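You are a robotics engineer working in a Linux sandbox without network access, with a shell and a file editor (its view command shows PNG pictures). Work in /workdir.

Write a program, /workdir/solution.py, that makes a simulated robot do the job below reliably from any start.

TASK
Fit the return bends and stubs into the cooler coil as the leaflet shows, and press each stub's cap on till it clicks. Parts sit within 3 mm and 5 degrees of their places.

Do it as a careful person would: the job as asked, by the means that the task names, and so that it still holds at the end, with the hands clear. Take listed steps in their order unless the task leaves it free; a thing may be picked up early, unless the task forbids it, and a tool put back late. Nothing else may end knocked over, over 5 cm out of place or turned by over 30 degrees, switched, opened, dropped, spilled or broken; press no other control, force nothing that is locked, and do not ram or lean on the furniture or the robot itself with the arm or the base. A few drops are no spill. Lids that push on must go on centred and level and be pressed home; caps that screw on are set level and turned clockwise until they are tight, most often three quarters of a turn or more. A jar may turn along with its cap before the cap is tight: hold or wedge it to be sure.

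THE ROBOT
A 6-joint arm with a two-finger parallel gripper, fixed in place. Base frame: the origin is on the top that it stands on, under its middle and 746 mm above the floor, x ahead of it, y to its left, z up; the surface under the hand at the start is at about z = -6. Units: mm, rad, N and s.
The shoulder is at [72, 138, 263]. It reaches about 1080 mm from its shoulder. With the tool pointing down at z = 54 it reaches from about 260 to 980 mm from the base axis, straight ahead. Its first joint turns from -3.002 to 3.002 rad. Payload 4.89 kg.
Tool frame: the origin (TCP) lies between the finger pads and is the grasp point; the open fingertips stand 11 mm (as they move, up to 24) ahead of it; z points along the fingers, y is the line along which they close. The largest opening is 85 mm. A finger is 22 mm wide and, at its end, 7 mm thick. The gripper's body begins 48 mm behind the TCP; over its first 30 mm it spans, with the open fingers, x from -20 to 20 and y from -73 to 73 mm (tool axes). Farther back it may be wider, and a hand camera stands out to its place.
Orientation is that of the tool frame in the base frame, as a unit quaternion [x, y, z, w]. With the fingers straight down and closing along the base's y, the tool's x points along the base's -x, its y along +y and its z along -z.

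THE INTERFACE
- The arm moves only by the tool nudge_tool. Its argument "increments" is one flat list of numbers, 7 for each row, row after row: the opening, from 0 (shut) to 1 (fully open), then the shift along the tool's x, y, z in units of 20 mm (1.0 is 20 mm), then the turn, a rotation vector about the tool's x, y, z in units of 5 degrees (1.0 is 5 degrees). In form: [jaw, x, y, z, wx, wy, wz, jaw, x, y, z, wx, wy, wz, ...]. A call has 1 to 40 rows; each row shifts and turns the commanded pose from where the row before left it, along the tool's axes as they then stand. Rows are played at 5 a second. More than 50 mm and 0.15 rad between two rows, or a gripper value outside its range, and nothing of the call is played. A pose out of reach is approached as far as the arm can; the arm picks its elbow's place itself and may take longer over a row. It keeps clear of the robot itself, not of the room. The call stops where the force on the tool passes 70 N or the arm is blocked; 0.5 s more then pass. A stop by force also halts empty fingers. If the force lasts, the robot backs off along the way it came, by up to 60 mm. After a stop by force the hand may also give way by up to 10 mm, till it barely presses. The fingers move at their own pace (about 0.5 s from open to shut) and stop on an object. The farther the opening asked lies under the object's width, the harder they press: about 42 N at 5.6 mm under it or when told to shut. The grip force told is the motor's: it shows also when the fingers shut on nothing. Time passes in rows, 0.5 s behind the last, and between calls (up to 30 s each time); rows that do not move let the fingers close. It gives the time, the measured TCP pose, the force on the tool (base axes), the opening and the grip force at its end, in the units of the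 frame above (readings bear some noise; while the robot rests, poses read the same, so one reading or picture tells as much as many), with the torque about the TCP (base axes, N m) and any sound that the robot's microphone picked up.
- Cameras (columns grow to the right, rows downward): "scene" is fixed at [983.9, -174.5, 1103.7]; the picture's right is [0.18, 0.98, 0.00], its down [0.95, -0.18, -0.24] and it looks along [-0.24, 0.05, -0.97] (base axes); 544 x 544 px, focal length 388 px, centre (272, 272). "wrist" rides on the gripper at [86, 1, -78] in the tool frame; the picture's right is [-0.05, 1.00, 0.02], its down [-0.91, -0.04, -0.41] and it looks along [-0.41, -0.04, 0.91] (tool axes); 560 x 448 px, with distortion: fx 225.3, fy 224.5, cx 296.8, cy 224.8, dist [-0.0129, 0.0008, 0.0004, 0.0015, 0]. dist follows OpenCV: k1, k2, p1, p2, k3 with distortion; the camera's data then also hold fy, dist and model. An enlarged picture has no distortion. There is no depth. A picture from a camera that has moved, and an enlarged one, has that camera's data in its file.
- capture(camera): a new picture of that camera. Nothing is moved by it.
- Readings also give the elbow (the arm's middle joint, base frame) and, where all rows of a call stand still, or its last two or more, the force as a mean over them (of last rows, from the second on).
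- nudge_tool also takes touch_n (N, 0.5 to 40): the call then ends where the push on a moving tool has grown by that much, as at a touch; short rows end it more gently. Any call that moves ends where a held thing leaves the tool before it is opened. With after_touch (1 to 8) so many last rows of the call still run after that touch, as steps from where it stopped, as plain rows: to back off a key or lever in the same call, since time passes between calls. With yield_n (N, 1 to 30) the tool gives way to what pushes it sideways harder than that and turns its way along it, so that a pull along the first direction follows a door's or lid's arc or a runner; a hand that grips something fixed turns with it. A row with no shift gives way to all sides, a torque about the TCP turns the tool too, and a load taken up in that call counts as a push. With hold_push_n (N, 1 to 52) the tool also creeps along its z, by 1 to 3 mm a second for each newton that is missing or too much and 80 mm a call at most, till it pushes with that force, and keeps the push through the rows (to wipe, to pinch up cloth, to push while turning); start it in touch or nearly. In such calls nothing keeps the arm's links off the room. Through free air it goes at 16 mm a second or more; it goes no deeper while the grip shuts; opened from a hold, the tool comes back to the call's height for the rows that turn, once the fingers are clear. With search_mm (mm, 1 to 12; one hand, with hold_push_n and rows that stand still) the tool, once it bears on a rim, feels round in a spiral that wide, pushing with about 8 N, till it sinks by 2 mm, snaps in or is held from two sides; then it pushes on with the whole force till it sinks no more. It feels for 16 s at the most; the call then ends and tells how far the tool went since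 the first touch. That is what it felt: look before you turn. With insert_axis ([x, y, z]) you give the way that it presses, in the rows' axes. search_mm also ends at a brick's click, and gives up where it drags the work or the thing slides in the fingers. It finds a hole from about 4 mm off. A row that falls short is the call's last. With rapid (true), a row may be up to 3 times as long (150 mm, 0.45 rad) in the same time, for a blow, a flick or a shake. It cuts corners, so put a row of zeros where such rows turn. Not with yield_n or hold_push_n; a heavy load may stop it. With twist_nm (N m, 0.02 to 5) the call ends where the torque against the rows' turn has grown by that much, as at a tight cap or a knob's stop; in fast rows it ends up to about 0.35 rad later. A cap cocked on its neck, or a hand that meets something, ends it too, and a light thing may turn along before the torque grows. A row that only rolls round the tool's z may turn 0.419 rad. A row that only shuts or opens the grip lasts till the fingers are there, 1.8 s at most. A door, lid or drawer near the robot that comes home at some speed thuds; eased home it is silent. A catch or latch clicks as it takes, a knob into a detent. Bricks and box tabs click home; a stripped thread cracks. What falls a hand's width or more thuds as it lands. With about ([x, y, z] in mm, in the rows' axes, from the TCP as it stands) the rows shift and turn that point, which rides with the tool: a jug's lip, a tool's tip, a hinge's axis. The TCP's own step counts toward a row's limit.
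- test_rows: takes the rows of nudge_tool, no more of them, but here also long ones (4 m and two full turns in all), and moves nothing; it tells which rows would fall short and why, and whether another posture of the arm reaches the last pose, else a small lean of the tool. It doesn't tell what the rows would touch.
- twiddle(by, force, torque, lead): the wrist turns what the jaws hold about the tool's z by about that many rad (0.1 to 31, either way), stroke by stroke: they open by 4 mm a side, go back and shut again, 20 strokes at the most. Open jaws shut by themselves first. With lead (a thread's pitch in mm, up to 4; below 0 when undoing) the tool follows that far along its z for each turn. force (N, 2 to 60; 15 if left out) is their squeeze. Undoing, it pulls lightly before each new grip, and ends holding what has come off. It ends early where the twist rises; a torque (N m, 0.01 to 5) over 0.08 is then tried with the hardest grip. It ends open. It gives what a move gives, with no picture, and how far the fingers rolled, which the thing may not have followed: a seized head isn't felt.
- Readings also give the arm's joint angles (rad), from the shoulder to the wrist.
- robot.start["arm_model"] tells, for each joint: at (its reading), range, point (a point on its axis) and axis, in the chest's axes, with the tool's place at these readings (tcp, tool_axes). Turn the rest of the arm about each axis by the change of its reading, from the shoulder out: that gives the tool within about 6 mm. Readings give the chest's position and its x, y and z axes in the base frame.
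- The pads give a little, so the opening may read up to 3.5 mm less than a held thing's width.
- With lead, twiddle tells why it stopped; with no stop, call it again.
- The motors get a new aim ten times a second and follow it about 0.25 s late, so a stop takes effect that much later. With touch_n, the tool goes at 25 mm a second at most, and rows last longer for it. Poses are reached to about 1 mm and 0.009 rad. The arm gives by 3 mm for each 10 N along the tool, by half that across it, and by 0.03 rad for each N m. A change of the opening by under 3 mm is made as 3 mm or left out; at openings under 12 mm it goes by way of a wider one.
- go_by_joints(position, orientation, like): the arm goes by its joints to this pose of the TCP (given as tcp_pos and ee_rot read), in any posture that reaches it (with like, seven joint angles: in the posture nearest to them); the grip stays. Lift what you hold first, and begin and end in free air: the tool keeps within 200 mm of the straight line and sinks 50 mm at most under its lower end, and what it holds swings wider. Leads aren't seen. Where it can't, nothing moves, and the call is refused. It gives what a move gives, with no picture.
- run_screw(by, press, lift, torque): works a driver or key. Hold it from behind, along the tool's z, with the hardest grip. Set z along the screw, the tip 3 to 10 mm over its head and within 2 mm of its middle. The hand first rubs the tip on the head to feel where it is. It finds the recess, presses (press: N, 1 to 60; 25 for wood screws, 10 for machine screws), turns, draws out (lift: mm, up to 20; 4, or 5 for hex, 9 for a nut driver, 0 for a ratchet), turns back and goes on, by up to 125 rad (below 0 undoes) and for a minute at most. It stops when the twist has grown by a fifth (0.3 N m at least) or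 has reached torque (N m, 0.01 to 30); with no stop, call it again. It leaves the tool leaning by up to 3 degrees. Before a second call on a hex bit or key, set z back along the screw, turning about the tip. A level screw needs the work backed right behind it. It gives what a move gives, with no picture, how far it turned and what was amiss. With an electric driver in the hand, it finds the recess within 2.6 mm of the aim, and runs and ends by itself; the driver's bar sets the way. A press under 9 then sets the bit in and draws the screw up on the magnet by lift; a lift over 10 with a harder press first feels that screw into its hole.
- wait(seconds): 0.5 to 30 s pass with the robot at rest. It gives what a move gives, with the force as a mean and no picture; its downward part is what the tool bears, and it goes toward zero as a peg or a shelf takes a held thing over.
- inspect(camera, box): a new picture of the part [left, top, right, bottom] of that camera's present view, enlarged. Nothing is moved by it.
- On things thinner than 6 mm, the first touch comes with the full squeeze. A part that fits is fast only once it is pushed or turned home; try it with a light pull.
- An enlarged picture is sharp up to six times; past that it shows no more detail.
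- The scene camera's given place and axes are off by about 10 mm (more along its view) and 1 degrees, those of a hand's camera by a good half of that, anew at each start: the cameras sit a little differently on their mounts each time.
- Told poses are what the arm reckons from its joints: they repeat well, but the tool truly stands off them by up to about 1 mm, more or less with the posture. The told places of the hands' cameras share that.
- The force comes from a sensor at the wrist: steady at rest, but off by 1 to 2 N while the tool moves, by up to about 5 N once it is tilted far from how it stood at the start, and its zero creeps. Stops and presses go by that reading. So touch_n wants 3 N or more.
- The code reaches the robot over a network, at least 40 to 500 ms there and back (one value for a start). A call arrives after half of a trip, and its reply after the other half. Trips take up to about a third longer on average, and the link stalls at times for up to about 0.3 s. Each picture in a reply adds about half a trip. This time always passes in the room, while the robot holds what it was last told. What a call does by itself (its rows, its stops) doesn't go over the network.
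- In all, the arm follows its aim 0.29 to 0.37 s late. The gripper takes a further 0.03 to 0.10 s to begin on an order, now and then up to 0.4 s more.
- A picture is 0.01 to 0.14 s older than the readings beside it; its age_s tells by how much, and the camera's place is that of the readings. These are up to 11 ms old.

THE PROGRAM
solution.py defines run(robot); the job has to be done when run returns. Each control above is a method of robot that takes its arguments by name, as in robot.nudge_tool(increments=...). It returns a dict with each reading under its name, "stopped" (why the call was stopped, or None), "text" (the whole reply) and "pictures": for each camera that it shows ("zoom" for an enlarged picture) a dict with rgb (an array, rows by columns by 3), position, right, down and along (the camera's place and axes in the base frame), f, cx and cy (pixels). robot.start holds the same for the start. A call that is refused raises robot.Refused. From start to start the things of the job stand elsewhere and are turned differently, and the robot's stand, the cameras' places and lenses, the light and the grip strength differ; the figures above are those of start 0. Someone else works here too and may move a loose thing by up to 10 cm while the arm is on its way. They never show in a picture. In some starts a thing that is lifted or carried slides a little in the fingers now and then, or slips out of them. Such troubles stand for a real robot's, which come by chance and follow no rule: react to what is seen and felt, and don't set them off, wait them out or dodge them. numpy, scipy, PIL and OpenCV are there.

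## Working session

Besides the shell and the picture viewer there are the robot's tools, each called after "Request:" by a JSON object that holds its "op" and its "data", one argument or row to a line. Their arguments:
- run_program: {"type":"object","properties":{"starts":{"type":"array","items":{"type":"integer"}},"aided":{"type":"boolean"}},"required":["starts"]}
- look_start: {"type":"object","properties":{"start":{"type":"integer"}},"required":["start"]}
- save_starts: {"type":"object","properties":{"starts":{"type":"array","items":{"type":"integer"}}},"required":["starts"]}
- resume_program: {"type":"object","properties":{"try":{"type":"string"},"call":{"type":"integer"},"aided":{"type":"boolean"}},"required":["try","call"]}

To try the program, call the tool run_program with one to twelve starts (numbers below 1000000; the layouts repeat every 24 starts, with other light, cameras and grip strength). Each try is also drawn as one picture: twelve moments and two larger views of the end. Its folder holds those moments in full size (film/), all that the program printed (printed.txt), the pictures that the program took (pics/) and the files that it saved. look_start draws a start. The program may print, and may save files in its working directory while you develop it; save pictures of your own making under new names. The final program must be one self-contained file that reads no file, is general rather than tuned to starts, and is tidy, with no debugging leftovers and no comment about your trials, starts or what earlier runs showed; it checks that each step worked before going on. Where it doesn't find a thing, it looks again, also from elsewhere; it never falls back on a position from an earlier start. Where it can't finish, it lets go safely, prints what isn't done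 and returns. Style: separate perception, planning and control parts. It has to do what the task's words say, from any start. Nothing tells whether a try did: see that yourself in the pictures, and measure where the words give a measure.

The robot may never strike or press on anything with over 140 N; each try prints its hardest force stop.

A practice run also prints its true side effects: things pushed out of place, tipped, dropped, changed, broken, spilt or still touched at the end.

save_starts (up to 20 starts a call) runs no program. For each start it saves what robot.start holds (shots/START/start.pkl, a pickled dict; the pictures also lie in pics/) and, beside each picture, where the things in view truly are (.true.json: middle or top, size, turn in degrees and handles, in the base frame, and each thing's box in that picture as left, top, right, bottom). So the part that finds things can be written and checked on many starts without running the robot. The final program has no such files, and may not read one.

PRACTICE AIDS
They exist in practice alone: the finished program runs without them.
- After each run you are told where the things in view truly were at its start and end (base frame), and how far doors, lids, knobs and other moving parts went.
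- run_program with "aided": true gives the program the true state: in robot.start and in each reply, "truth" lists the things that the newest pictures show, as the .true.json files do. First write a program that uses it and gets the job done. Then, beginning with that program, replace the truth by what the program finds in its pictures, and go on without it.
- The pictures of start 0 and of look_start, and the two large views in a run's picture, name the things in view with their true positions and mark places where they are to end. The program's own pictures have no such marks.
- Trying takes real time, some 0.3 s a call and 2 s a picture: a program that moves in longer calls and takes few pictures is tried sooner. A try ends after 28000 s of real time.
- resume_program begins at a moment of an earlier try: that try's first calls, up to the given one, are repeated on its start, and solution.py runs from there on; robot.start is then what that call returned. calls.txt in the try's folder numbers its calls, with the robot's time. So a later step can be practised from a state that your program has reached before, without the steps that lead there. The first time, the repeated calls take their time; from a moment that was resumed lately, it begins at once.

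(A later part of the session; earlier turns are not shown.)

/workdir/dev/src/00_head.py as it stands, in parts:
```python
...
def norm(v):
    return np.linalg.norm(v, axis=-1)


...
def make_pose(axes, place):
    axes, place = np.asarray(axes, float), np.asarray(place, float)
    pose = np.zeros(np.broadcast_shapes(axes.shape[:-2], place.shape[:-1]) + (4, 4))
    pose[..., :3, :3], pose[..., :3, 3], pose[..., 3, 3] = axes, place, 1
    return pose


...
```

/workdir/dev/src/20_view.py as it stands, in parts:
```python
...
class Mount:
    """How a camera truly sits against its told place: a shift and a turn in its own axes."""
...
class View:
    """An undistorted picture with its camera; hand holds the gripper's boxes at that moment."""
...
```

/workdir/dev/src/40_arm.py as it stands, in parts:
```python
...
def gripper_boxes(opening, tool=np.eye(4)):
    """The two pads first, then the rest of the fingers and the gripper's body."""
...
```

```bash
cd /workdir && ls && ls dev dev/src runs && cat dev/src/00_head.py dev/src/20_view.py
```

```text
dev
mont.py
pics
runs
shots
solution.py
start0
v
dev:
base.py
cal13.pkl
coarse.pkl
coil0.py
coil1.py
coil1b.py
collect.py
layouts.pkl
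layouts.py
rec.py
src

dev/src:
00_head.py
20_view.py
40_arm.py
60_ctl.py

runs:
003_start13
005_start13
006_start13
007_start13
008_start0
008_start1
008_start10
008_start11
008_start2
008_start3
008_start4
008_start5
008_start6
008_start7
008_start8
008_start9
"""Fits return bends, stubs and caps into a cooler coil as its leaflet shows.

The file has four parts: shapes (what the things are like), perception (what the
pictures show), planning (grasps, viewpoints, paths) and control (what the robot does).
Lengths are in mm, angles in rad and forces in N. Poses are 4 x 4 matrices in the base frame.
"""
import copy
import itertools

import cv2
import numpy as np
from scipy import ndimage
from scipy.optimize import least_squares
from scipy.spatial import cKDTree
from scipy.spatial.transform import Rotation

# ======================================================================================
# Shapes
# ======================================================================================

UP = np.array([0.0, 0.0, 1.0])


def unit(v):
    v = np.asarray(v, float)
    return v / np.maximum(np.linalg.norm(v, axis=-1, keepdims=True), 1e-9)


def norm(v):
    return np.linalg.norm(v, axis=-1)


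def wrap(angle):
    return (angle + np.pi) % (2 * np.pi) - np.pi


def angle_between(a, b):
    return np.arccos(np.clip(np.sum(unit(a) * unit(b), -1), -1, 1))


def turn(axis, angle):
    """Rotation matrices about the x (0), y (1) or z (2) axis."""
    angle = np.asarray(angle, float)
    i, j = (axis + 1) % 3, (axis + 2) % 3
    m = np.zeros(angle.shape + (3, 3))
    m[..., axis, axis] = 1
    m[..., i, i] = m[..., j, j] = np.cos(angle)
    m[..., j, i] = np.sin(angle)
    m[..., i, j] = -np.sin(angle)
    return m


def from_rotvec(w):
    return Rotation.from_rotvec(w).as_matrix()


def to_rotvec(m):
    return Rotation.from_matrix(m).as_rotvec()


def make_pose(axes, place):
    axes, place = np.asarray(axes, float), np.asarray(place, float)
    pose = np.zeros(np.broadcast_shapes(axes.shape[:-2], place.shape[:-1]) + (4, 4))
    pose[..., :3, :3], pose[..., :3, 3], pose[..., 3, 3] = axes, place, 1
    return pose


def shifted(pose, shift):
    return make_pose(pose[..., :3, :3], pose[..., :3, 3] + shift)


def inverse(pose):
    return np.linalg.inv(pose)


def to_base(pose, points):
    """Points (n x 3) given in the frame of each pose, in the base frame."""
    return points @ np.swapaxes(pose[..., :3, :3], -1, -2) + pose[..., None, :3, 3]


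def to_local(pose, points):
    return (points - pose[..., None, :3, 3]) @ pose[..., :3, :3]


def at(pose, point):
    return pose[..., :3, :3] @ np.asarray(point, float) + pose[..., :3, 3]


def circle(radius, count):
    a = np.arange(count) * 2 * np.pi / count
    return radius * np.column_stack([np.cos(a), np.sin(a), np.zeros(count)])


def level_grid(xs, ys, z):
    x, y = np.meshgrid(xs, ys, indexing="ij")
    return np.stack([x, y, np.full(x.shape, float(z))], -1)


def box_distance(points, half):
    """Signed distance of points from a box about the origin."""
    d = np.abs(points) - half
    return norm(np.maximum(d, 0)) + np.minimum(d.max(-1), 0)


class Box:
    SIGNS = np.array(list(itertools.product((-1.0, 1.0), repeat=3)))

    def __init__(self, frame, low, high):
        self.half = np.abs(np.subtract(high, low)) / 2
        self.pose = make_pose(frame[:3, :3], at(frame, np.add(low, high) / 2))

    def corners(self):
        return to_base(self.pose, self.SIGNS * self.half)

    def distance(self, points):
        return box_distance((points - self.pose[:3, 3]) @ self.pose[:3, :3], self.half)

    def edge_points(self, spacing):
        c = self.corners()
        points = [c]
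        for a, b in itertools.combinations(range(8), 2):
            if a ^ b in (1, 2, 4):
                points.append(np.linspace(c[a], c[b], int(norm(c[a] - c[b]) / spacing) + 2)[1:-1])
        return np.vstack(points)


class Coil:
    """The coil. Its frame lies in the middle of the socket rims, the IN socket at -x, -y.

    The sizes here and those of the parts hold for a pitch of 50 mm and scale with it.
    """

    PITCH = 50.0
    COLUMNS, ROWS = 5, 4
    GRID = np.array([(i - 2, j - 1.5, 0) for j in range(4) for i in range(5)])
    INLET, OUTLET = 0, 4
    MOUTH_RADIUS = 9.5
    SOCKET_HEIGHT = 20.0
    SEAT_DEPTH = 12.0
    HEIGHT = 94.5

    def __init__(self, x, y, z, yaw, pitch):
        self.values = np.array([x, y, z, yaw, pitch])
        self.pose = make_pose(turn(2, yaw), [x, y, z])
        self.scale = pitch / self.PITCH
        self.sockets = to_base(self.pose, self.GRID * pitch)
        self.bench = z - self.HEIGHT * self.scale

    def boxes(self):
        s = self.scale
        return [Box(self.pose, np.array([-127, -105, -self.HEIGHT]) * s, np.array([127, 102, -self.SOCKET_HEIGHT]) * s),
                Box(self.pose, np.array([-142, -110, -self.HEIGHT]) * s, np.array([142, 107, 14 - self.HEIGHT]) * s)]


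# ======================================================================================
# Perception
# ======================================================================================


class Mount:
    """How a camera truly sits against its told place: a shift and a turn in its own axes."""

    LEVER = 200.0

    def __init__(self, error=(0, 0, 0, 0, 0, 0)):
        self.set(error)

    def set(self, error):
        self.error = np.array(error, float)
        self.pose = make_pose(from_rotvec(self.error[3:] / self.LEVER), self.error[:3])


class View:
    """An undistorted picture with its camera; hand holds the gripper's boxes at that moment."""

    def __init__(self, picture, mount, hand=()):
        self.rgb = np.asarray(picture["rgb"], np.float32)
        axes = np.column_stack([picture["right"], picture["down"], picture["along"]])
        self.told = make_pose(Rotation.from_matrix(axes).as_matrix(), picture["position"])
        self.mount, self.hand = mount, hand
        self.f = float(picture["f"])
        self.centre = np.array([picture["cx"], picture["cy"]]) - 0.5
        self.size = np.array(self.rgb.shape[1::-1])

    @property
    def pose(self):
        return self.told @ self.mount.pose

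    @property
    def eye(self):
        return self.pose[:3, 3]

    def with_mount(self, mount):
        other = copy.copy(self)
        other.mount = mount
        return other

    def project(self, points):
        pose = self.pose
        d = (points - pose[:3, 3]) @ pose[:3, :3]
        return self.centre + self.f * d[..., :2] / np.maximum(d[..., 2:], 5.0)

    def pixel_size(self, points):
        pose = self.pose
        return (points - pose[:3, 3]) @ pose[:3, 2] / self.f

    def rays(self, pixels):
        xy = (np.asarray(pixels, float) - self.centre) / self.f
        return unit(np.concatenate([xy, np.ones(xy.shape[:-1] + (1,))], -1) @ self.pose[:3, :3].T)

    def on_level(self, pixels, z):
        rays = self.rays(pixels)
        return self.eye + rays * (z - self.eye[2]) / np.minimum(rays[..., 2:], -1e-3)

    def contains(self, pixels, margin=0):
        return np.all((pixels >= margin) & (pixels <= self.size - 1 - margin), -1)

    def sample(self, image, points, outside=0.0):
        return sample_pixels(image, self.project(points), outside)

    def log_channel(self, channel):
        return np.log(self.rgb[..., channel] + 15)


def sample_pixels(image, pixels, outside=0.0):
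    return ndimage.map_coordinates(image, [pixels[..., 1], pixels[..., 0]], output=np.float32, order=1, cval=outside)


# ---------------------------------------------------------------- the coil

def find_coil(view, rim_z):
    """Looks for the 5 x 4 pattern of dark sockets; gives (quality, rough Coil) or (0, None)."""
    cell = 3.0
    xs, ys = np.arange(-200, 1150, cell), np.arange(-1050, 1050, cell)
    plane = level_grid(xs, ys, rim_z - 7)
    green = view.log_channel(1)
    flat = view.sample(green, plane, float(np.median(green)))
    dark = cv2.GaussianBlur(flat, (0, 0), 16 / cell) - cv2.GaussianBlur(flat, (0, 0), 7.5 / cell)
    peaks = (dark == ndimage.maximum_filter(dark, 7)) & (dark > 0.03)
    if peaks.sum() < 12:
        return 0.0, None
    spots = plane[peaks][:, :2] @ [1, 1j]
    nearness = np.exp(-(ndimage.distance_transform_edt(~peaks) * cell / 7) ** 2)

    def near(z):
        return sample_pixels(nearness, np.stack([(z.imag - ys[0]) / cell, (z.real - xs[0]) / cell], -1))

    grid = Coil.GRID[:, :2] @ [1, 1j]
    gaps = np.concatenate([grid + 0.5, grid + 0.5j, grid + 0.5 + 0.5j])
    a, b = spots[cKDTree(plane[peaks]).query_pairs(3 * 58, output_type="ndarray")].T
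    wide = np.abs(a - b) > 3 * 41
    if not wide.any():
        return 0.0, None
    steps = np.tile((b - a)[wide] / 3j, 5)
    middles = np.tile((a + b)[wide] / 2, 5) + steps * np.repeat(np.arange(-2, 3), wide.sum())
    quality = (near(middles[:, None] + steps[:, None] * grid).mean(1)
               - near(middles[:, None] + steps[:, None] * gaps).mean(1))
    middle, step = middles[quality.argmax()], steps[quality.argmax()]
    for _ in range(2):
        offsets = np.abs((middle + step * grid)[:, None] - spots)
        hit = offsets.min(1) < 10
        if hit.sum() < 10:
            return 0.0, None
        middle, step = np.linalg.lstsq(np.column_stack([np.ones(hit.sum()), grid[hit]]),
                                       spots[offsets.argmin(1)[hit]], rcond=None)[0]
    coil = Coil(middle.real, middle.imag, rim_z, np.angle(step), abs(step))
    rings = coil.sockets[[Coil.INLET, Coil.OUTLET, -1 - Coil.INLET, -1 - Coil.OUTLET], None] + circle(13, 24) - 18 * UP
    redness = view.sample(view.log_channel(0) - view.log_channel(2), rings).mean(1)
    if redness @ [1, -1, -1, 1] < 0:
        coil = Coil(middle.real, middle.imag, rim_z, np.angle(-step), abs(step))
    return float(quality.max()), coil


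def peak_of(response):
    """Sub-cell place of a map's highest value, from the map's middle."""
    i, j = np.add(np.unravel_index(response[1:-1, 1:-1].argmax(), np.subtract(response.shape, 2)), 1)
    lines = response[i - 1:i + 2, j], response[i, j - 1:j + 2]
    fine = [np.clip((a - c) / min(2 * (a + c - 2 * b), -1e-9), -1, 1) for a, b, c in lines]
    return np.array([i, j]) + fine - np.subtract(response.shape, 1) / 2


def rim_responses(view, middles, radius, reach, blur, cell):
    """For each level rim, how well a dark mouth in a bright edge fits at each shift."""
    ring = np.arange(-int((radius + 3 * blur) / cell), int((radius + 3 * blur) / cell) + 1) * cell
    off = np.hypot(*np.meshgrid(ring, ring)) - radius
    template = (off * np.exp(-off ** 2 / (2 * blur ** 2)) / (off + radius + 0.01)).astype(np.float32)
    template /= np.abs(template).sum() / 2
    count = len(ring) // 2 + int(reach / cell)
    span = np.arange(-count, count + 1) * cell
    red = view.log_channel(0)
    responses = []
    for middle in middles:
        patch = view.sample(red, middle + level_grid(span, span, 0), float(red.mean()))
        patch = np.minimum(patch, np.percentile(patch, 60)).astype(np.float32)
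        responses.append(cv2.matchTemplate(patch, template, cv2.TM_CCORR))
    return np.array(responses)


def find_rims(view, coil, reach, together=False):
    """Pixels of the socket rims' middles near where they are expected, and which of them are clear."""
    cell, blur = (0.6, 1.3) if together else (0.25, 0.45)
    responses = rim_responses(view, coil.sockets, Coil.MOUTH_RADIUS * coil.scale, reach, blur, cell)
    if together:
        responses[:] = responses.mean(0)
    shifts = np.array([[*peak_of(r) * cell, 0] for r in responses])
    pixels = view.project(coil.sockets + shifts)
    strength = responses.max((1, 2))
    clear = view.contains(pixels, 20) & (together | (strength > max(0.08, 0.45 * np.median(strength))))
    return pixels, clear


def rim_errors(view, coil, rims):
    pixels, clear = rims
    return ((view.project(coil.sockets) - pixels) * view.pixel_size(coil.sockets)[:, None])[clear].ravel()


def fit_coil_and_mount(views, coil):
    """Fits the coil and the hand camera's mount to the rims in all views; gives both and the misfit."""
    values = np.concatenate([coil.values, views[0].mount.error])
    for reach, together in ((20, True), (8, True), (4, False), (1.5, False)):
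        start = values.copy()
        rims = [find_rims(v.with_mount(Mount(values[5:])), Coil(*values[:5]), reach, together) for v in views]

        def errors(x):
            mount, guess = Mount(x[5:]), Coil(*x[:5])
            return np.concatenate([rim_errors(v.with_mount(mount), guess, r) for v, r in zip(views, rims)])

        def with_prior(x):
            trust = 10.0 if together else 1.0
            return np.concatenate([errors(x), trust * x[5:] * np.repeat([0.03, 0.1], 3), 0.01 * (x - start)[:5]])

        values = least_squares(with_prior, values, loss="soft_l1", f_scale=1.0 if together else 0.25).x
    seen = sum(r[1].sum() for r in rims)
    misfit = np.percentile(np.abs(errors(values)), 80) if seen > 10 * len(views) else np.inf
    return Coil(*values[:5]), values[5:], misfit
```

```bash
cd /workdir && cat dev/src/40_arm.py dev/src/60_ctl.py dev/collect.py dev/rec.py
```

```text
# ======================================================================================
# Planning
# ======================================================================================

FULL_OPENING = 85.0
TOOL_DOWN = np.diag([-1.0, 1.0, -1.0])


def fingertip(opening):
    """How far the fingertips stand ahead of the TCP; they swing on a 57 mm link."""
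    return np.sqrt(57.0 ** 2 - (opening / 2 - 6.3) ** 2) - 33.0


def gripper_boxes(opening, tool=np.eye(4)):
    """The two pads first, then the rest of the fingers and the gripper's body."""
    w, tip = opening / 2, fingertip(opening)
    fingers = [((-11, w, tip - 38), (11, w + 7, tip)),
               ((-8, w + 7, tip - 30), (8, w + 14, tip - 5)),
               ((-14, w + 3, tip - 42), (14, w + 21, tip - 30)),
               ((-19, w, -48), (19, min(w + 36, 73), tip - 42))]
    boxes = [Box(tool, np.multiply(low, (1, side, 1)), np.multiply(high, (1, side, 1)))
             for low, high in fingers for side in (1, -1)]
    return boxes + [Box(tool, (-20, -73, -78), (20, 73, -48))]


def hand_boxes(opening):
    """The gripper with its housing and the camera, in the tool frame."""
    return gripper_boxes(opening) + [Box(np.eye(4), (-52, -60, -145), (45, 60, -78)),
                                     Box(np.eye(4), (45, -30, -125), (112, 30, -64))]


class Kinematics:
    """The arm in its elbow-up posture. Joints: base, shoulder, elbow and the three of the wrist."""

    JOINTS = [0, 1, 3, 4, 5, 6]
    SPIN_MARGIN = 0.08
    LEAST_ELBOW = 0.12
    NEAREST_WRIST = 175.0

    def __init__(self, start):
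        model = start["arm_model"]
        points = np.array(model["point"], float)
        self.range = np.array(model["range"])[self.JOINTS]
        self.shoulder = points[0] + start["chest position"]
        local = (points - points[0]) @ turn(2, model["at"][0])
        self.upper_side, self.fore_side, self.wrist_side = local[[1, 3, 5], 1]
        self.upper = norm((local[3] - local[1])[::2])
        self.fore = norm((local[4] - local[3])[::2])
        to_tcp = np.array(model["tcp"]) - points[5]
        self.wrist = -to_tcp @ model["axis"][5]
        self.tool = to_tcp @ model["axis"][6]
        self.span = np.sqrt(self.upper ** 2 + self.fore ** 2 + 2 * self.upper * self.fore * np.cos(self.LEAST_ELBOW))

    def _chain(self, q):
        base = turn(2, q[..., 0])
        side = base[..., 1]
        elbow = self.shoulder + (base @ turn(1, q[..., 1]))[..., 2] * self.upper
        wrist = elbow + (base @ turn(1, q[..., 1] + q[..., 2]))[..., 2] * self.fore
        pitched = base @ turn(1, q[..., 1] + q[..., 2] - q[..., 3])
        axes = pitched @ turn(0, np.pi / 2 - q[..., 4]) @ turn(2, -q[..., 5]) @ TOOL_DOWN
        knuckle = wrist + side * self.wrist_side + pitched[..., 0] * self.wrist
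        return side, elbow, wrist, pitched[..., 0], knuckle, axes

    def forward(self, q):
        *_, knuckle, axes = self._chain(q)
        return make_pose(axes, knuckle + axes[..., 2] * self.tool)

    def aim(self, place, direction, spin):
        """Joints that put the TCP at a place with the fingers along a direction, and whether they do.

        A place that is too far is drawn in toward the base at its own height.
        """
        knuckle = place - self.tool * direction - self.shoulder
        radius = np.maximum(norm(knuckle[..., :2]), self.wrist_side + 1)
        base = np.arctan2(knuckle[..., 1], knuckle[..., 0]) - np.arcsin(self.wrist_side / radius)
        d = np.einsum("...i,...ij->...j", direction, turn(2, base))
        pitch = np.arctan2(-d[..., 0], -d[..., 2])
        out = np.sqrt(radius ** 2 - self.wrist_side ** 2) - self.wrist * np.cos(pitch)
        up = np.clip(knuckle[..., 2] + self.wrist * np.sin(pitch), -self.span, self.span)
        fits = (np.hypot(out, up) <= self.span) & (out > self.NEAREST_WRIST) & (np.abs(d[..., 1]) < 0.9)
        out = np.minimum(out, np.sqrt(self.span ** 2 - up ** 2))
        cosine = (out ** 2 + up ** 2 - self.upper ** 2 - self.fore ** 2) / (2 * self.upper * self.fore)
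        elbow = np.arccos(np.clip(cosine, -1, 1))
        lift = np.arctan2(out, up) - np.arctan2(self.fore * np.sin(elbow), self.upper + self.fore * np.cos(elbow))
        q = np.stack([base, lift, elbow, lift + elbow - pitch, np.pi / 2 - np.arcsin(d[..., 1]), spin + 0 * base], -1)
        return q, fits & np.all((q > self.range[:, 0] + 0.02) & (q < self.range[:, 1] - 0.02), -1)

    def solve(self, pose):
        q, fits = self.aim(pose[..., :3, 3], pose[..., :3, 2], 0.0)
        x = np.einsum("...i,...ij->...j", pose[..., :3, 0], self.forward(q)[..., :3, :3])
        q[..., 5] = np.arctan2(x[..., 1], x[..., 0])
        return q, fits & (np.abs(q[..., 5]) < self.range[5, 1] - self.SPIN_MARGIN)

    def links(self, q):
        """The links as capsules (end, end, radius), the shoulder and the upper arm first."""
        side, elbow, wrist, ahead, knuckle, axes = self._chain(q)
        root = self.shoulder + 0 * side
        return [(root, root + side * (self.upper_side + 20), 62.0),
                (root + side * self.upper_side, elbow + side * self.upper_side, 50.0),
                (elbow + side * 20, elbow + side * (self.upper_side + 15), 60.0),
                (elbow + side * self.fore_side, wrist + side * self.fore_side, 40.0),
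                (wrist - side * 20, wrist + side * self.wrist_side, 44.0),
                (knuckle - ahead * (self.wrist + 20), knuckle, 44.0),
                (knuckle - axes[..., 2] * 20, knuckle + axes[..., 2] * 100, 44.0)]


class Room:
    """What the robot has to keep clear of: the bench, boxes, and balls (x, y, z, radius)."""

    def __init__(self, kinematics, bench, boxes=(), balls=()):
        self.kinematics, self.bench = kinematics, bench
        self.boxes = list(boxes)
        self.balls = np.vstack([np.zeros((0, 4)), *balls])
        edges = [b.edge_points(12.0) for b in self.boxes]
        self.spikes = np.vstack([self.balls, *[np.column_stack([e, np.zeros(len(e))]) for e in edges]])

    def distance(self, points, bench=True, balls=True):
        d = points[..., 2] - self.bench if bench else np.full(points.shape[:-1], 1e3)
        for box in self.boxes:
            d = np.minimum(d, box.distance(points))
        if balls and len(self.balls):
            gap, index = cKDTree(self.balls[:, :3]).query(points)
            d = np.minimum(d, gap - self.balls[index, 3])
        return d

    def arm_gap(self, q):
        """For each row of joints, the least gap between the links and the room or each other."""
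        links = self.kinematics.links(q)
        gaps = []
        for a, b, radius in links[1:]:
            count = int(norm(b[0] - a[0]) / 22) + 2
            gaps.append(self.distance(np.linspace(a, b, count)).min(0) - radius)
        tool = self.kinematics.forward(q)
        column = (links[0][0] * [1, 1, 0], links[0][0], 78.0)
        outer = [(at(tool, (80, 0, -90)), 48.0), (at(tool, (0, 0, -70)), 75.0), (at(tool, (0, 0, 0)), 35.0)]
        outer += [(end, radius) for link in links[4:] for end, radius in ((link[0], link[2]), (link[1], link[2]))]
        for (a, b, radius), (middle, size) in itertools.product((column, links[0], links[1]), outer):
            share = np.clip(np.sum((middle - a) * (b - a), -1) / np.sum((b - a) ** 2, -1), 0, 1)
            gaps.append(norm(middle - a - share[:, None] * (b - a)) - radius - size)
        return np.min(gaps, 0)

    def hand_gap(self, tools, opening):
        """For each tool pose, the least gap between the hand and the things on the bench."""
        gaps = np.full(len(tools), 60.0)
        for box in hand_boxes(opening):
            gaps = np.minimum(gaps, self.distance(to_base(tools, box.corners()), False, False).min(1))
            if len(self.spikes):
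                poses = tools @ box.pose
                near = cKDTree(poses[:, :3, 3]).sparse_distance_matrix(
                    cKDTree(self.spikes[:, :3]), norm(box.half) + 40, output_type="ndarray")
                i, spikes = near["i"], self.spikes[near["j"]]
                local = np.einsum("ni,nij->nj", spikes[:, :3] - poses[i, :3, 3], poses[i, :3, :3])
                np.minimum.at(gaps, i, box_distance(local, box.half) - spikes[:, 3])
        return gaps

    def hand_height(self, tools, opening):
        """For each tool pose, how high the hand's lowest corner is over the bench."""
        corners = np.vstack([box.corners() for box in hand_boxes(opening)])
        return to_base(tools, corners)[..., 2].min(1) - self.bench

    def gap(self, q, opening, load=None):
        """The least gap of arm, hand and load (balls in the tool frame) for each row of joints."""
        tools = self.kinematics.forward(q)
        gaps = [self.arm_gap(q), self.hand_gap(tools, opening), self.hand_height(tools, opening)]
        if load is not None:
            gaps.append((self.distance(to_base(tools, load[:, :3])) - load[:, 3]).min(1))
        return np.min(gaps, 0)


def joint_line(kinematics, first, last, step=12.0):
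    """Joints along the TCP's straight way between two (place, direction, spin)."""
    count = max(norm(last[0] - first[0]) / step, angle_between(first[1], last[1]) / 0.04,
                abs(last[2] - first[2]) / 0.04)
    places, directions, spins = (np.linspace(a, b, int(count) + 2) for a, b in zip(first, last))
    outward = places[:, :2] - kinematics.shoulder[:2]
    least = min(norm(outward[0]), norm(outward[-1]), 380.0)
    places[:, :2] += unit(outward) * np.maximum(least - norm(outward), 0)[:, None]
    return kinematics.aim(places, unit(directions), spins)[0]


def plan_path(room, start, goal, opening, load=None, margin=22.0):
    """Joints of the lowest clear way up, across and down between two rows of joints, or None."""
    kinematics = room.kinematics
    ends = np.array([start, goal])
    a, b = ((pose[:3, 3], pose[:3, 2], q[5]) for pose, q in zip(kinematics.forward(ends), ends))
    end_gaps = room.gap(ends, opening, load)
    top = max(a[0][2], b[0][2])
    routes = [[a, b]] if norm(a[0] - b[0]) < 220 else []
    for height in [top] + [h for h in (110, 160, 210, 260, 320, 380, 450, 520) if h > top]:
        routes.append([a, ([*a[0][:2], height], *a[1:]), ([*b[0][:2], height], *b[1:]), b])
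    best, best_slack = None, -np.inf
    for route in routes:
        route = [(np.array(place), direction, spin) for place, direction, spin in route]
        path = np.vstack([joint_line(kinematics, u, v) for u, v in zip(route, route[1:])])
        places = kinematics.forward(path)[:, :3, 3]
        near_ends = [gap - 2 + 0.1 * norm(places - end[0]) for gap, end in zip(end_gaps, (a, b))]
        gaps = room.gap(path, opening, load)
        slack = (gaps - np.minimum(margin, np.min(near_ends, 0))).min()
        if slack >= 0:
            return path
        if slack > best_slack and gaps.min() >= min(5.0, end_gaps.min() - 1):
            best, best_slack = path, slack
    return best


def tool_axes(direction, yaw):
    """Tool axes with the fingers along a direction, leant there from straight down at a yaw."""
    direction, yaw = np.broadcast_arrays(direction, np.asarray(yaw)[..., None])
    lean = unit(np.cross(-UP, direction)) * angle_between(-UP, direction)[..., None]
    return from_rotvec(lean.reshape(-1, 3)).reshape(lean.shape + (3,)) @ turn(2, yaw[..., 0]) @ TOOL_DOWN


def cone(leans, count):
    """Directions that lean from straight down by the given angles, all round."""
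    return np.vstack([circle(np.sin(lean), count if lean else 1) - np.cos(lean) * UP for lean in leans])


def plan_viewpoint(room, camera, joints, target, sights, distance, opening, costs=0.0, spin=None, least_gap=20.0):
    """A tool pose from which the hand camera sees a target along one of some lines of sight.

    camera is the camera's place in the tool frame. The target is kept in the part of the
    picture that the fingers leave free; upright poses near the present joints are preferred.
    """
    kinematics = room.kinematics
    bearings = unit([(np.tan(x), np.tan(y), 1) for x in (-0.35, -0.15, 0.05) for y in (-0.4, 0, 0.4)])
    facing = np.swapaxes(TOOL_DOWN @ tool_axes(bearings @ TOOL_DOWN, 0.0), -1, -2)
    yaws = np.arange(24) * np.pi / 12
    axes = tool_axes(sights[:, None], yaws[None])[:, :, None] @ facing
    eyes = (target - distance * sights)[:, None, None]
    poses = make_pose(axes, eyes - axes @ camera).reshape(-1, 4, 4)
    q, fits = kinematics.solve(poses)
    cost = np.repeat(costs + np.zeros(len(sights)), len(yaws) * len(bearings))
    cost += angle_between(poses[:, :3, 2], -UP) + norm(poses[:, :3, 3] - kinematics.forward(joints)[:3, 3]) / 600
    cost += 0.4 * np.abs(q[:, 5] - joints[5]) if spin is None else 2.0 * np.abs(q[:, 5] - spin)
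    order = np.flatnonzero(fits)[np.argsort(cost[fits])]
    for first in range(0, len(order), 80):
        batch = order[first:first + 80]
        clear = room.gap(q[batch], opening) > least_gap
        if clear.any():
            return poses[batch[clear.argmax()]]
    return None


# ======================================================================================
# Control
# ======================================================================================


class Trouble(Exception):
    """A step did not work out."""


class Arm:
    """Moves the tool and takes pictures. Keeps the commanded pose, from which rows are counted."""

    ROW_SHIFT, ROW_TURN, MAX_ROWS = 46.0, 0.14, 40

    def __init__(self, robot):
        self.robot = robot
        self.kinematics = Kinematics(robot.start)
        self._read(robot.start)
        self.aim = self.pose
        self.jaw = min(self.opening, FULL_OPENING)
        self.mounts = {"wrist": Mount(), "scene": Mount()}
        self.frames = {name: View(robot.start["pictures"][name], mount) for name, mount in self.mounts.items()}
        self.camera_on_tool = inverse(self.pose) @ self.frames["wrist"].told
        self.heard = []

    def _read(self, reply):
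        self.pose = make_pose(Rotation.from_quat(reply["ee_rot"]).as_matrix(), reply["tcp_pos"])
        self.joints = np.array(reply["joint angles"], float)[Kinematics.JOINTS]
        self.opening = float(reply["opening"])
        self.force = np.array(reply.get("mean force", reply["contact_force"]), float)
        self.stopped = reply["stopped"]

    def play(self, poses, **options):
        """Moves the commanded pose through these poses, a row each; tells whether all were played."""
        for first in range(0, len(poses), self.MAX_ROWS):
            batch = np.array([self.aim, *poses[first:first + self.MAX_ROWS]])
            steps = inverse(batch[:-1]) @ batch[1:]
            rows = np.column_stack([np.full(len(steps), self.jaw / FULL_OPENING), steps[:, :3, 3] / 20,
                                    to_rotvec(steps[:, :3, :3]) / np.radians(5)])
            reply = self.robot.nudge_tool(increments=rows.round(5).ravel().tolist(), **options)
            self._read(reply)
            self.heard += [line for line in reply["text"].splitlines() if line.startswith("heard")]
            if self.stopped or options.get("hold_push_n"):
                self.aim = self.pose
                return not self.stopped
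            self.aim = batch[-1]
        return True

    def follow(self, path):
        """Plays a path of joints in as few rows as its bends allow."""
        poses = self.kinematics.forward(path)
        kept, last = [], self.aim
        for i, pose in enumerate(poses[:-1]):
            step = inverse(last) @ poses[i + 1]
            heading = pose[:3, 3] - last[:3, 3]
            onward = poses[min(i + 2, len(poses) - 1), :3, 3] - pose[:3, 3]
            corner = min(norm(heading), norm(onward)) > 3 and angle_between(heading, onward) > 0.9
            if corner or norm(step[:3, 3]) > self.ROW_SHIFT or norm(to_rotvec(step[:3, :3])) > self.ROW_TURN:
                kept.append(pose)
                last = pose
        return self.play(kept + [poses[-1]])

    def line(self, goal, step=25.0, rest=0, **options):
        """Moves the commanded pose straight to a goal, by step mm a row."""
        shift = goal[:3, 3] - self.aim[:3, 3]
        rotvec = to_rotvec(self.aim[:3, :3].T @ goal[:3, :3])
        count = int(max(norm(shift) / step, norm(rotvec) / self.ROW_TURN)) + 1
        shares = np.arange(1, count + 1)[:, None] / count
        poses = make_pose(self.aim[:3, :3] @ from_rotvec(shares * rotvec), self.aim[:3, 3] + shares * shift)
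        return self.play([*poses, *[goal] * rest], **options)

    def travel(self, room, goal, load=None):
        """Goes to a pose in free air by a way that keeps clear of the room."""
        joints, fits = self.kinematics.solve(goal)
        opening = self.opening if load is not None else max(self.opening, self.jaw)
        path = plan_path(room, self.joints, joints, opening, load) if fits else None
        if path is None:
            raise Trouble("there is no clear way for the arm")
        if not self.follow(path):
            raise Trouble(f"the arm stopped on its way ({self.stopped})")

    def look(self, target, radius, camera="wrist"):
        """An enlarged view of a ball about a target."""
        frame = copy.copy(self.frames[camera])
        if camera == "wrist":
            frame.told = self.pose @ self.camera_on_tool
        sight = tool_axes(unit(target - frame.eye), 0.0)
        pixels = frame.project(target + circle(radius, 16) @ sight.T)
        low = np.clip(pixels.min(0), 0, frame.size - 40)
        return self.enlarge(camera, [*low, *np.clip(pixels.max(0), low + 40, frame.size)])

    def enlarge(self, camera, box):
        reply = self.robot.inspect(camera=camera, box=[int(round(edge)) for edge in box])
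        return View(reply["pictures"]["zoom"], self.mounts[camera], gripper_boxes(self.opening, self.pose))


def run(robot):
    arm = Arm(robot); kin = arm.kinematics
    high = Room(kin, 0.0)
    arm.line(shifted(arm.aim, (440 - arm.pose[2, 3]) * UP), 45)
    arm.travel(high, make_pose(TOOL_DOWN, [430, 60, 520]))
    best = (0, None)
    for x, y in ((122, 122), (0, 0), (244, 0), (0, 244), (244, 244)):
        q, coil = find_coil(arm.enlarge('scene', [x, y, x + 300, y + 300]), 88.0)
        DBG('scene', q, coil and coil.values)
        if q > 0.7: break
    cam = arm.camera_on_tool[:3, 3]
    def over(p, z=470.0):
        out = p[:2] - kin.shoulder[:2]; r = np.clip(norm(out) + 60, 400, 760)
        return make_pose(tool_axes(-UP, np.arctan2(out[1], out[0])), [*(kin.shoulder[:2] + unit(out) * r), z])
    arm.travel(high, over(coil.pose[:3, 3], 400))
    first = arm.look(coil.pose[:3, 3], 190)
    q, coil = find_coil(first, 88.0); DBG('wrist', q, coil.values)
    for x, y in ((-440, 40), (-220, 160), (0, 0), (220, 160), (440, 40)):
        arm.travel(high, over(at(coil.pose, (x, y, 0))))
        arm.enlarge('wrist', [100, 0, 460, 286]); DBG('survey')
    T = at(coil.pose, (110, 310, 0))
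    for x in (220, -80):
        pose = plan_viewpoint(Room(kin, 0., [Box(np.eye(4), (250, -1500, 0), (1500, 1500, 300))]), cam, arm.joints, T, unit(T - at(coil.pose, (x, 60, 380)) + circle(50, 8)), 470.0, 85.0)
        if pose is None: DBG('no pose'); continue
        arm.travel(high, pose); arm.look(T, 280); DBG('leaflet')
    room = Room(kin, coil.bench, coil.boxes() + [Box(coil.pose, (-330, 220, -90), (330, 330, 60)), Box(coil.pose, (-260, 330, -90), (260, 480, 200))])
    views = [first]
    mid = coil.pose[:3, 3]
    for dist, lean, az, spin in ((260, 0.0, 0, 1.6), (170, 0.35, 1.57, 0.8), (260, 0.6, 0, 0.0), (170, 0.0, 0, -0.8), (260, 0.6, -1.57, -1.2), (200, 0.45, 3.14, -1.8)):
        out = mid - kin.shoulder; a = np.arctan2(out[1], out[0]) + az
        want = np.array([np.sin(lean) * np.cos(a), np.sin(lean) * np.sin(a), -np.cos(lean)])
        sights = np.vstack([want, cone((0, .3, .6), 8)])
        pose = plan_viewpoint(room, cam, arm.joints, mid, sights, dist, 85.0, 3 * angle_between(sights, want), spin)
        arm.travel(room, pose); arm.line(arm.aim); views.append(arm.look(mid, 135)); DBG('cal', pose[:3, 2], pose[:3, 3], arm.pose[:3, 3] - pose[:3, 3], arm.joints - kin.solve(arm.pose)[0])
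    coil, err, mis = fit_coil_and_mount(views, coil)
    DBG('coil', coil.values, err, mis, coil.bench)
    arm.travel(room, make_pose(TOOL_DOWN, [430, 60, 520]))
    arm.look(at(coil.pose, (20, 340, 40)), 300, 'scene')


import pickle as _pickle, time as _time, traceback as _tb
class _Rec:
    def __init__(s, robot):
        s._r = robot; s.start = robot.start; s.Refused = robot.Refused; s.log = [('start', {}, robot.start)]
    def __getattr__(s, name):
        f = getattr(s._r, name)
        def call(**kw):
            o = f(**kw); s.log.append((name, kw, o))
            hs = [l for l in o['text'].splitlines() if l.startswith('heard')]
            if hs or (o['stopped'] and 'as much as was asked' not in o['stopped']): print('   #%d' % (len(s.log) - 1), 't', o.get('time'), hs, o['stopped'], o.get('tcp_pos'))
            return o
        return call
_run = run
_REC = [None]
def DBG(*a):
    print('#%d' % (len(_REC[0].log) - 1), *[np.round(x, 2).tolist() if isinstance(x, (np.ndarray, float, np.floating)) else x for x in a])
def run(robot):
    r = _REC[0] = _Rec(robot); t = _time.process_time()
    try: _run(r)
    except Exception: print(_tb.format_exc()); raise
    finally:
        _pickle.dump(r.log, open('log.pkl', 'wb')); print('cpu', round(_time.process_time() - t), 'calls', len(r.log)); print(' ' * 1500)
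```

View /workdir/runs/008_start7/film.png

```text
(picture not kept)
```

```bash
cd /workdir && ls runs/008_start7 runs/008_start7/* runs/008_start0/pics | head -70; cat mont.py; nproc; free -g
```

```text
runs/008_start7/calls.txt
runs/008_start7/film.png
runs/008_start7/log.pkl
runs/008_start7/printed.txt
runs/008_start7/solution.py

runs/008_start0/pics:
000_scene.json
000_scene.png
000_wrist.json
000_wrist.png
003_zoom.json
003_zoom.png
006_zoom.json
006_zoom.png
008_zoom.json
008_zoom.png
011_zoom.json
011_zoom.png
013_zoom.json
013_zoom.png
016_zoom.json
016_zoom.png
018_zoom.json
018_zoom.png
020_zoom.json
020_zoom.png
023_zoom.json
023_zoom.png
027_zoom.json
027_zoom.png
031_zoom.json
031_zoom.png
034_zoom.json
034_zoom.png
038_zoom.json
038_zoom.png
041_zoom.json
041_zoom.png
045_zoom.json
045_zoom.png
048_zoom.json
048_zoom.png

runs/008_start7:
calls.txt
film
film.png
log.pkl
pics
printed.txt
solution.py

runs/008_start7/film:
00_0s.png
01_0s.png
02_8s.png
03_8s.png
04_16s.png
05_16s.png
06_22s.png
07_22s.png
08_29s.png
09_29s.png
10_30s.png
11_30s.png

runs/008_start7/pics:
000_scene.json
000_scene.png
import sys, cv2, numpy as np, glob, os
out=sys.argv[1]; cols=int(sys.argv[2]); w=int(sys.argv[3])
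fs=sys.argv[4:]
ims=[]
for f in fs:
    im=cv2.imread(f); h=int(im.shape[0]*w/im.shape[1]); im=cv2.resize(im,(w,h),interpolation=cv2.INTER_AREA if w<im.shape[1] else cv2.INTER_CUBIC)
    cv2.putText(im,os.path.basename(f)[:-4],(3,14),0,0.5,(0,255,255),1)
    ims.append(im)
H=max(i.shape[0] for i in ims)
ims=[np.vstack([i,np.zeros((H-i.shape[0],w,3),np.uint8)]) for i in ims]
while len(ims)%cols: ims.append(np.zeros((H,w,3),np.uint8))
cv2.imwrite(out,np.vstack([np.hstack(ims[i:i+cols]) for i in range(0,len(ims),cols)]))
2
               total        used        free      shared  buff/cache   available
Mem:               3           0           3           0           0           3
Swap:              0           0           0
```

```bash
cd /workdir && cat > dev/lib.py <<'E'
import glob, pickle, sys, os
_src = ''.join(open(f).read() for f in sorted(glob.glob('/workdir/dev/src/*.py')))
open('/workdir/dev/_all.py','w').write(_src)
sys.path.insert(0,'/workdir/dev')
from _all import *
np.set_printoptions(precision=2, suppress=True, linewidth=170)
def load(name): return pickle.load(open(f'/workdir/runs/{name}/log.pkl','rb'))
def save(name, rgb): cv2.imwrite(f'/workdir/v/{name}.png', np.clip(rgb,0,255).astype(np.uint8)[...,::-1] if rgb.ndim==3 else np.clip(rgb,0,255).astype(np.uint8))
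def mont(name, ims, cols, w):
    out=[]
    for im in ims:
        im=np.clip(np.asarray(im),0,255).astype(np.uint8)
        if im.ndim==2: im=np.dstack([im]*3)
        out.append(cv2.resize(im,(w,int(im.shape[0]*w/im.shape[1])),interpolation=cv2.INTER_AREA if w<im.shape[1] else cv2.INTER_CUBIC))
    H=max(i.shape[0] for i in out)
    out=[np.vstack([i,np.zeros((H-i.shape[0],w,3),np.uint8)]) for i in out]
    while len(out)%cols: out.append(np.zeros((H,w,3),np.uint8))
    save(name,np.vstack([np.hstack(out[i:i+cols]) for i in range(0,len(out),cols)]))
def views_of(log, mounts=None):
    mounts = mounts or {'wrist':Mount(),'scene':Mount()}
    out={}; 
    for i,(n,kw,o) in enumerate(log):
        if 'ee_rot' in o: pose=make_pose(Rotation.from_quat(o['ee_rot']).as_matrix(),o['tcp_pos']); op=o['opening']
        if n=='inspect':
            v=View(o['pictures']['zoom'],mounts[kw['camera']],gripper_boxes(op,pose)); v.tool=pose; v.cam=kw['camera']; v.truth=o.get('truth'); v.opening=op; out[i]=v
    return out
E
cat > /tmp/a.py <<'E'
import sys; sys.path.insert(0,'/workdir/dev')
from lib import *
for s in range(12):
    log=load(f'008_start{s}')
    if s==0: print(log[5][2]['truth'][:3])
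    seen=[]
    for i,(n,kw,o) in enumerate(log):
        for t in o.get('truth') or []:
            p=np.array(t.get('middle',t.get('top')),float)
            for e in seen:
                if e[0]==t['name'] and norm(e[1]-p)<2: e[2].append(i); break
            else: seen.append([t['name'],p,[i]])
    from collections import Counter
    c=Counter(e[0] for e in seen)
    exp={'short return bend':6,'long return bend':3}
    print(s,{k:v for k,v in c.items() if v!=exp.get(k,1)})
log=load('008_start0'); V=views_of(log); print(list(V))
mont('a',[V[i].rgb for i in (5,7,9,11,13,15,17,19,22)],3,500)
E
python3 /tmp/a.py
```

```text
[{'name': 'long return bend', 'centre': [769.0, 356.0, 22.0], 'size': [89.0, 16.0, 56.0], 'yaw': 146.0, 'tilt': 0, 'foot_top_z': [-6.0, 50.0]}, {'name': 'short return bend', 'centre': [299.0, -38.0, 22.0], 'size': [67.0, 16.0, 56.0], 'yaw': -105.0, 'tilt': 0, 'foot_top_z': [-6.0, 50.0]}, {'name': 'short return bend', 'centre': [489.0, 82.0, 22.0], 'size': [67.0, 16.0, 56.0], 'yaw': -120.0, 'tilt': 0, 'foot_top_z': [-6.0, 50.0]}]Traceback (most recent call last):
  File "/tmp/a.py", line 11, in <module>
    if e[0]==t['name'] and norm(e[1]-p)<2: e[2].append(i); break
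                           ~~~~^^^^^^^^
  File "/workdir/dev/_all.py", line 30, in norm
    return np.linalg.norm(v, axis=-1)
           ~~~~~~~~~~~~~~^^^^^^^^^^^^
    return sqrt(add.reduce(s, axis=axis, keepdims=keepdims))
                ~~~~~~~~~~^^^^^^^^^^^^^^^^^^^^^^^^^^^^^^^^^
numpy.exceptions.AxisError: axis -1 is out of bounds for array of dimension 0
```

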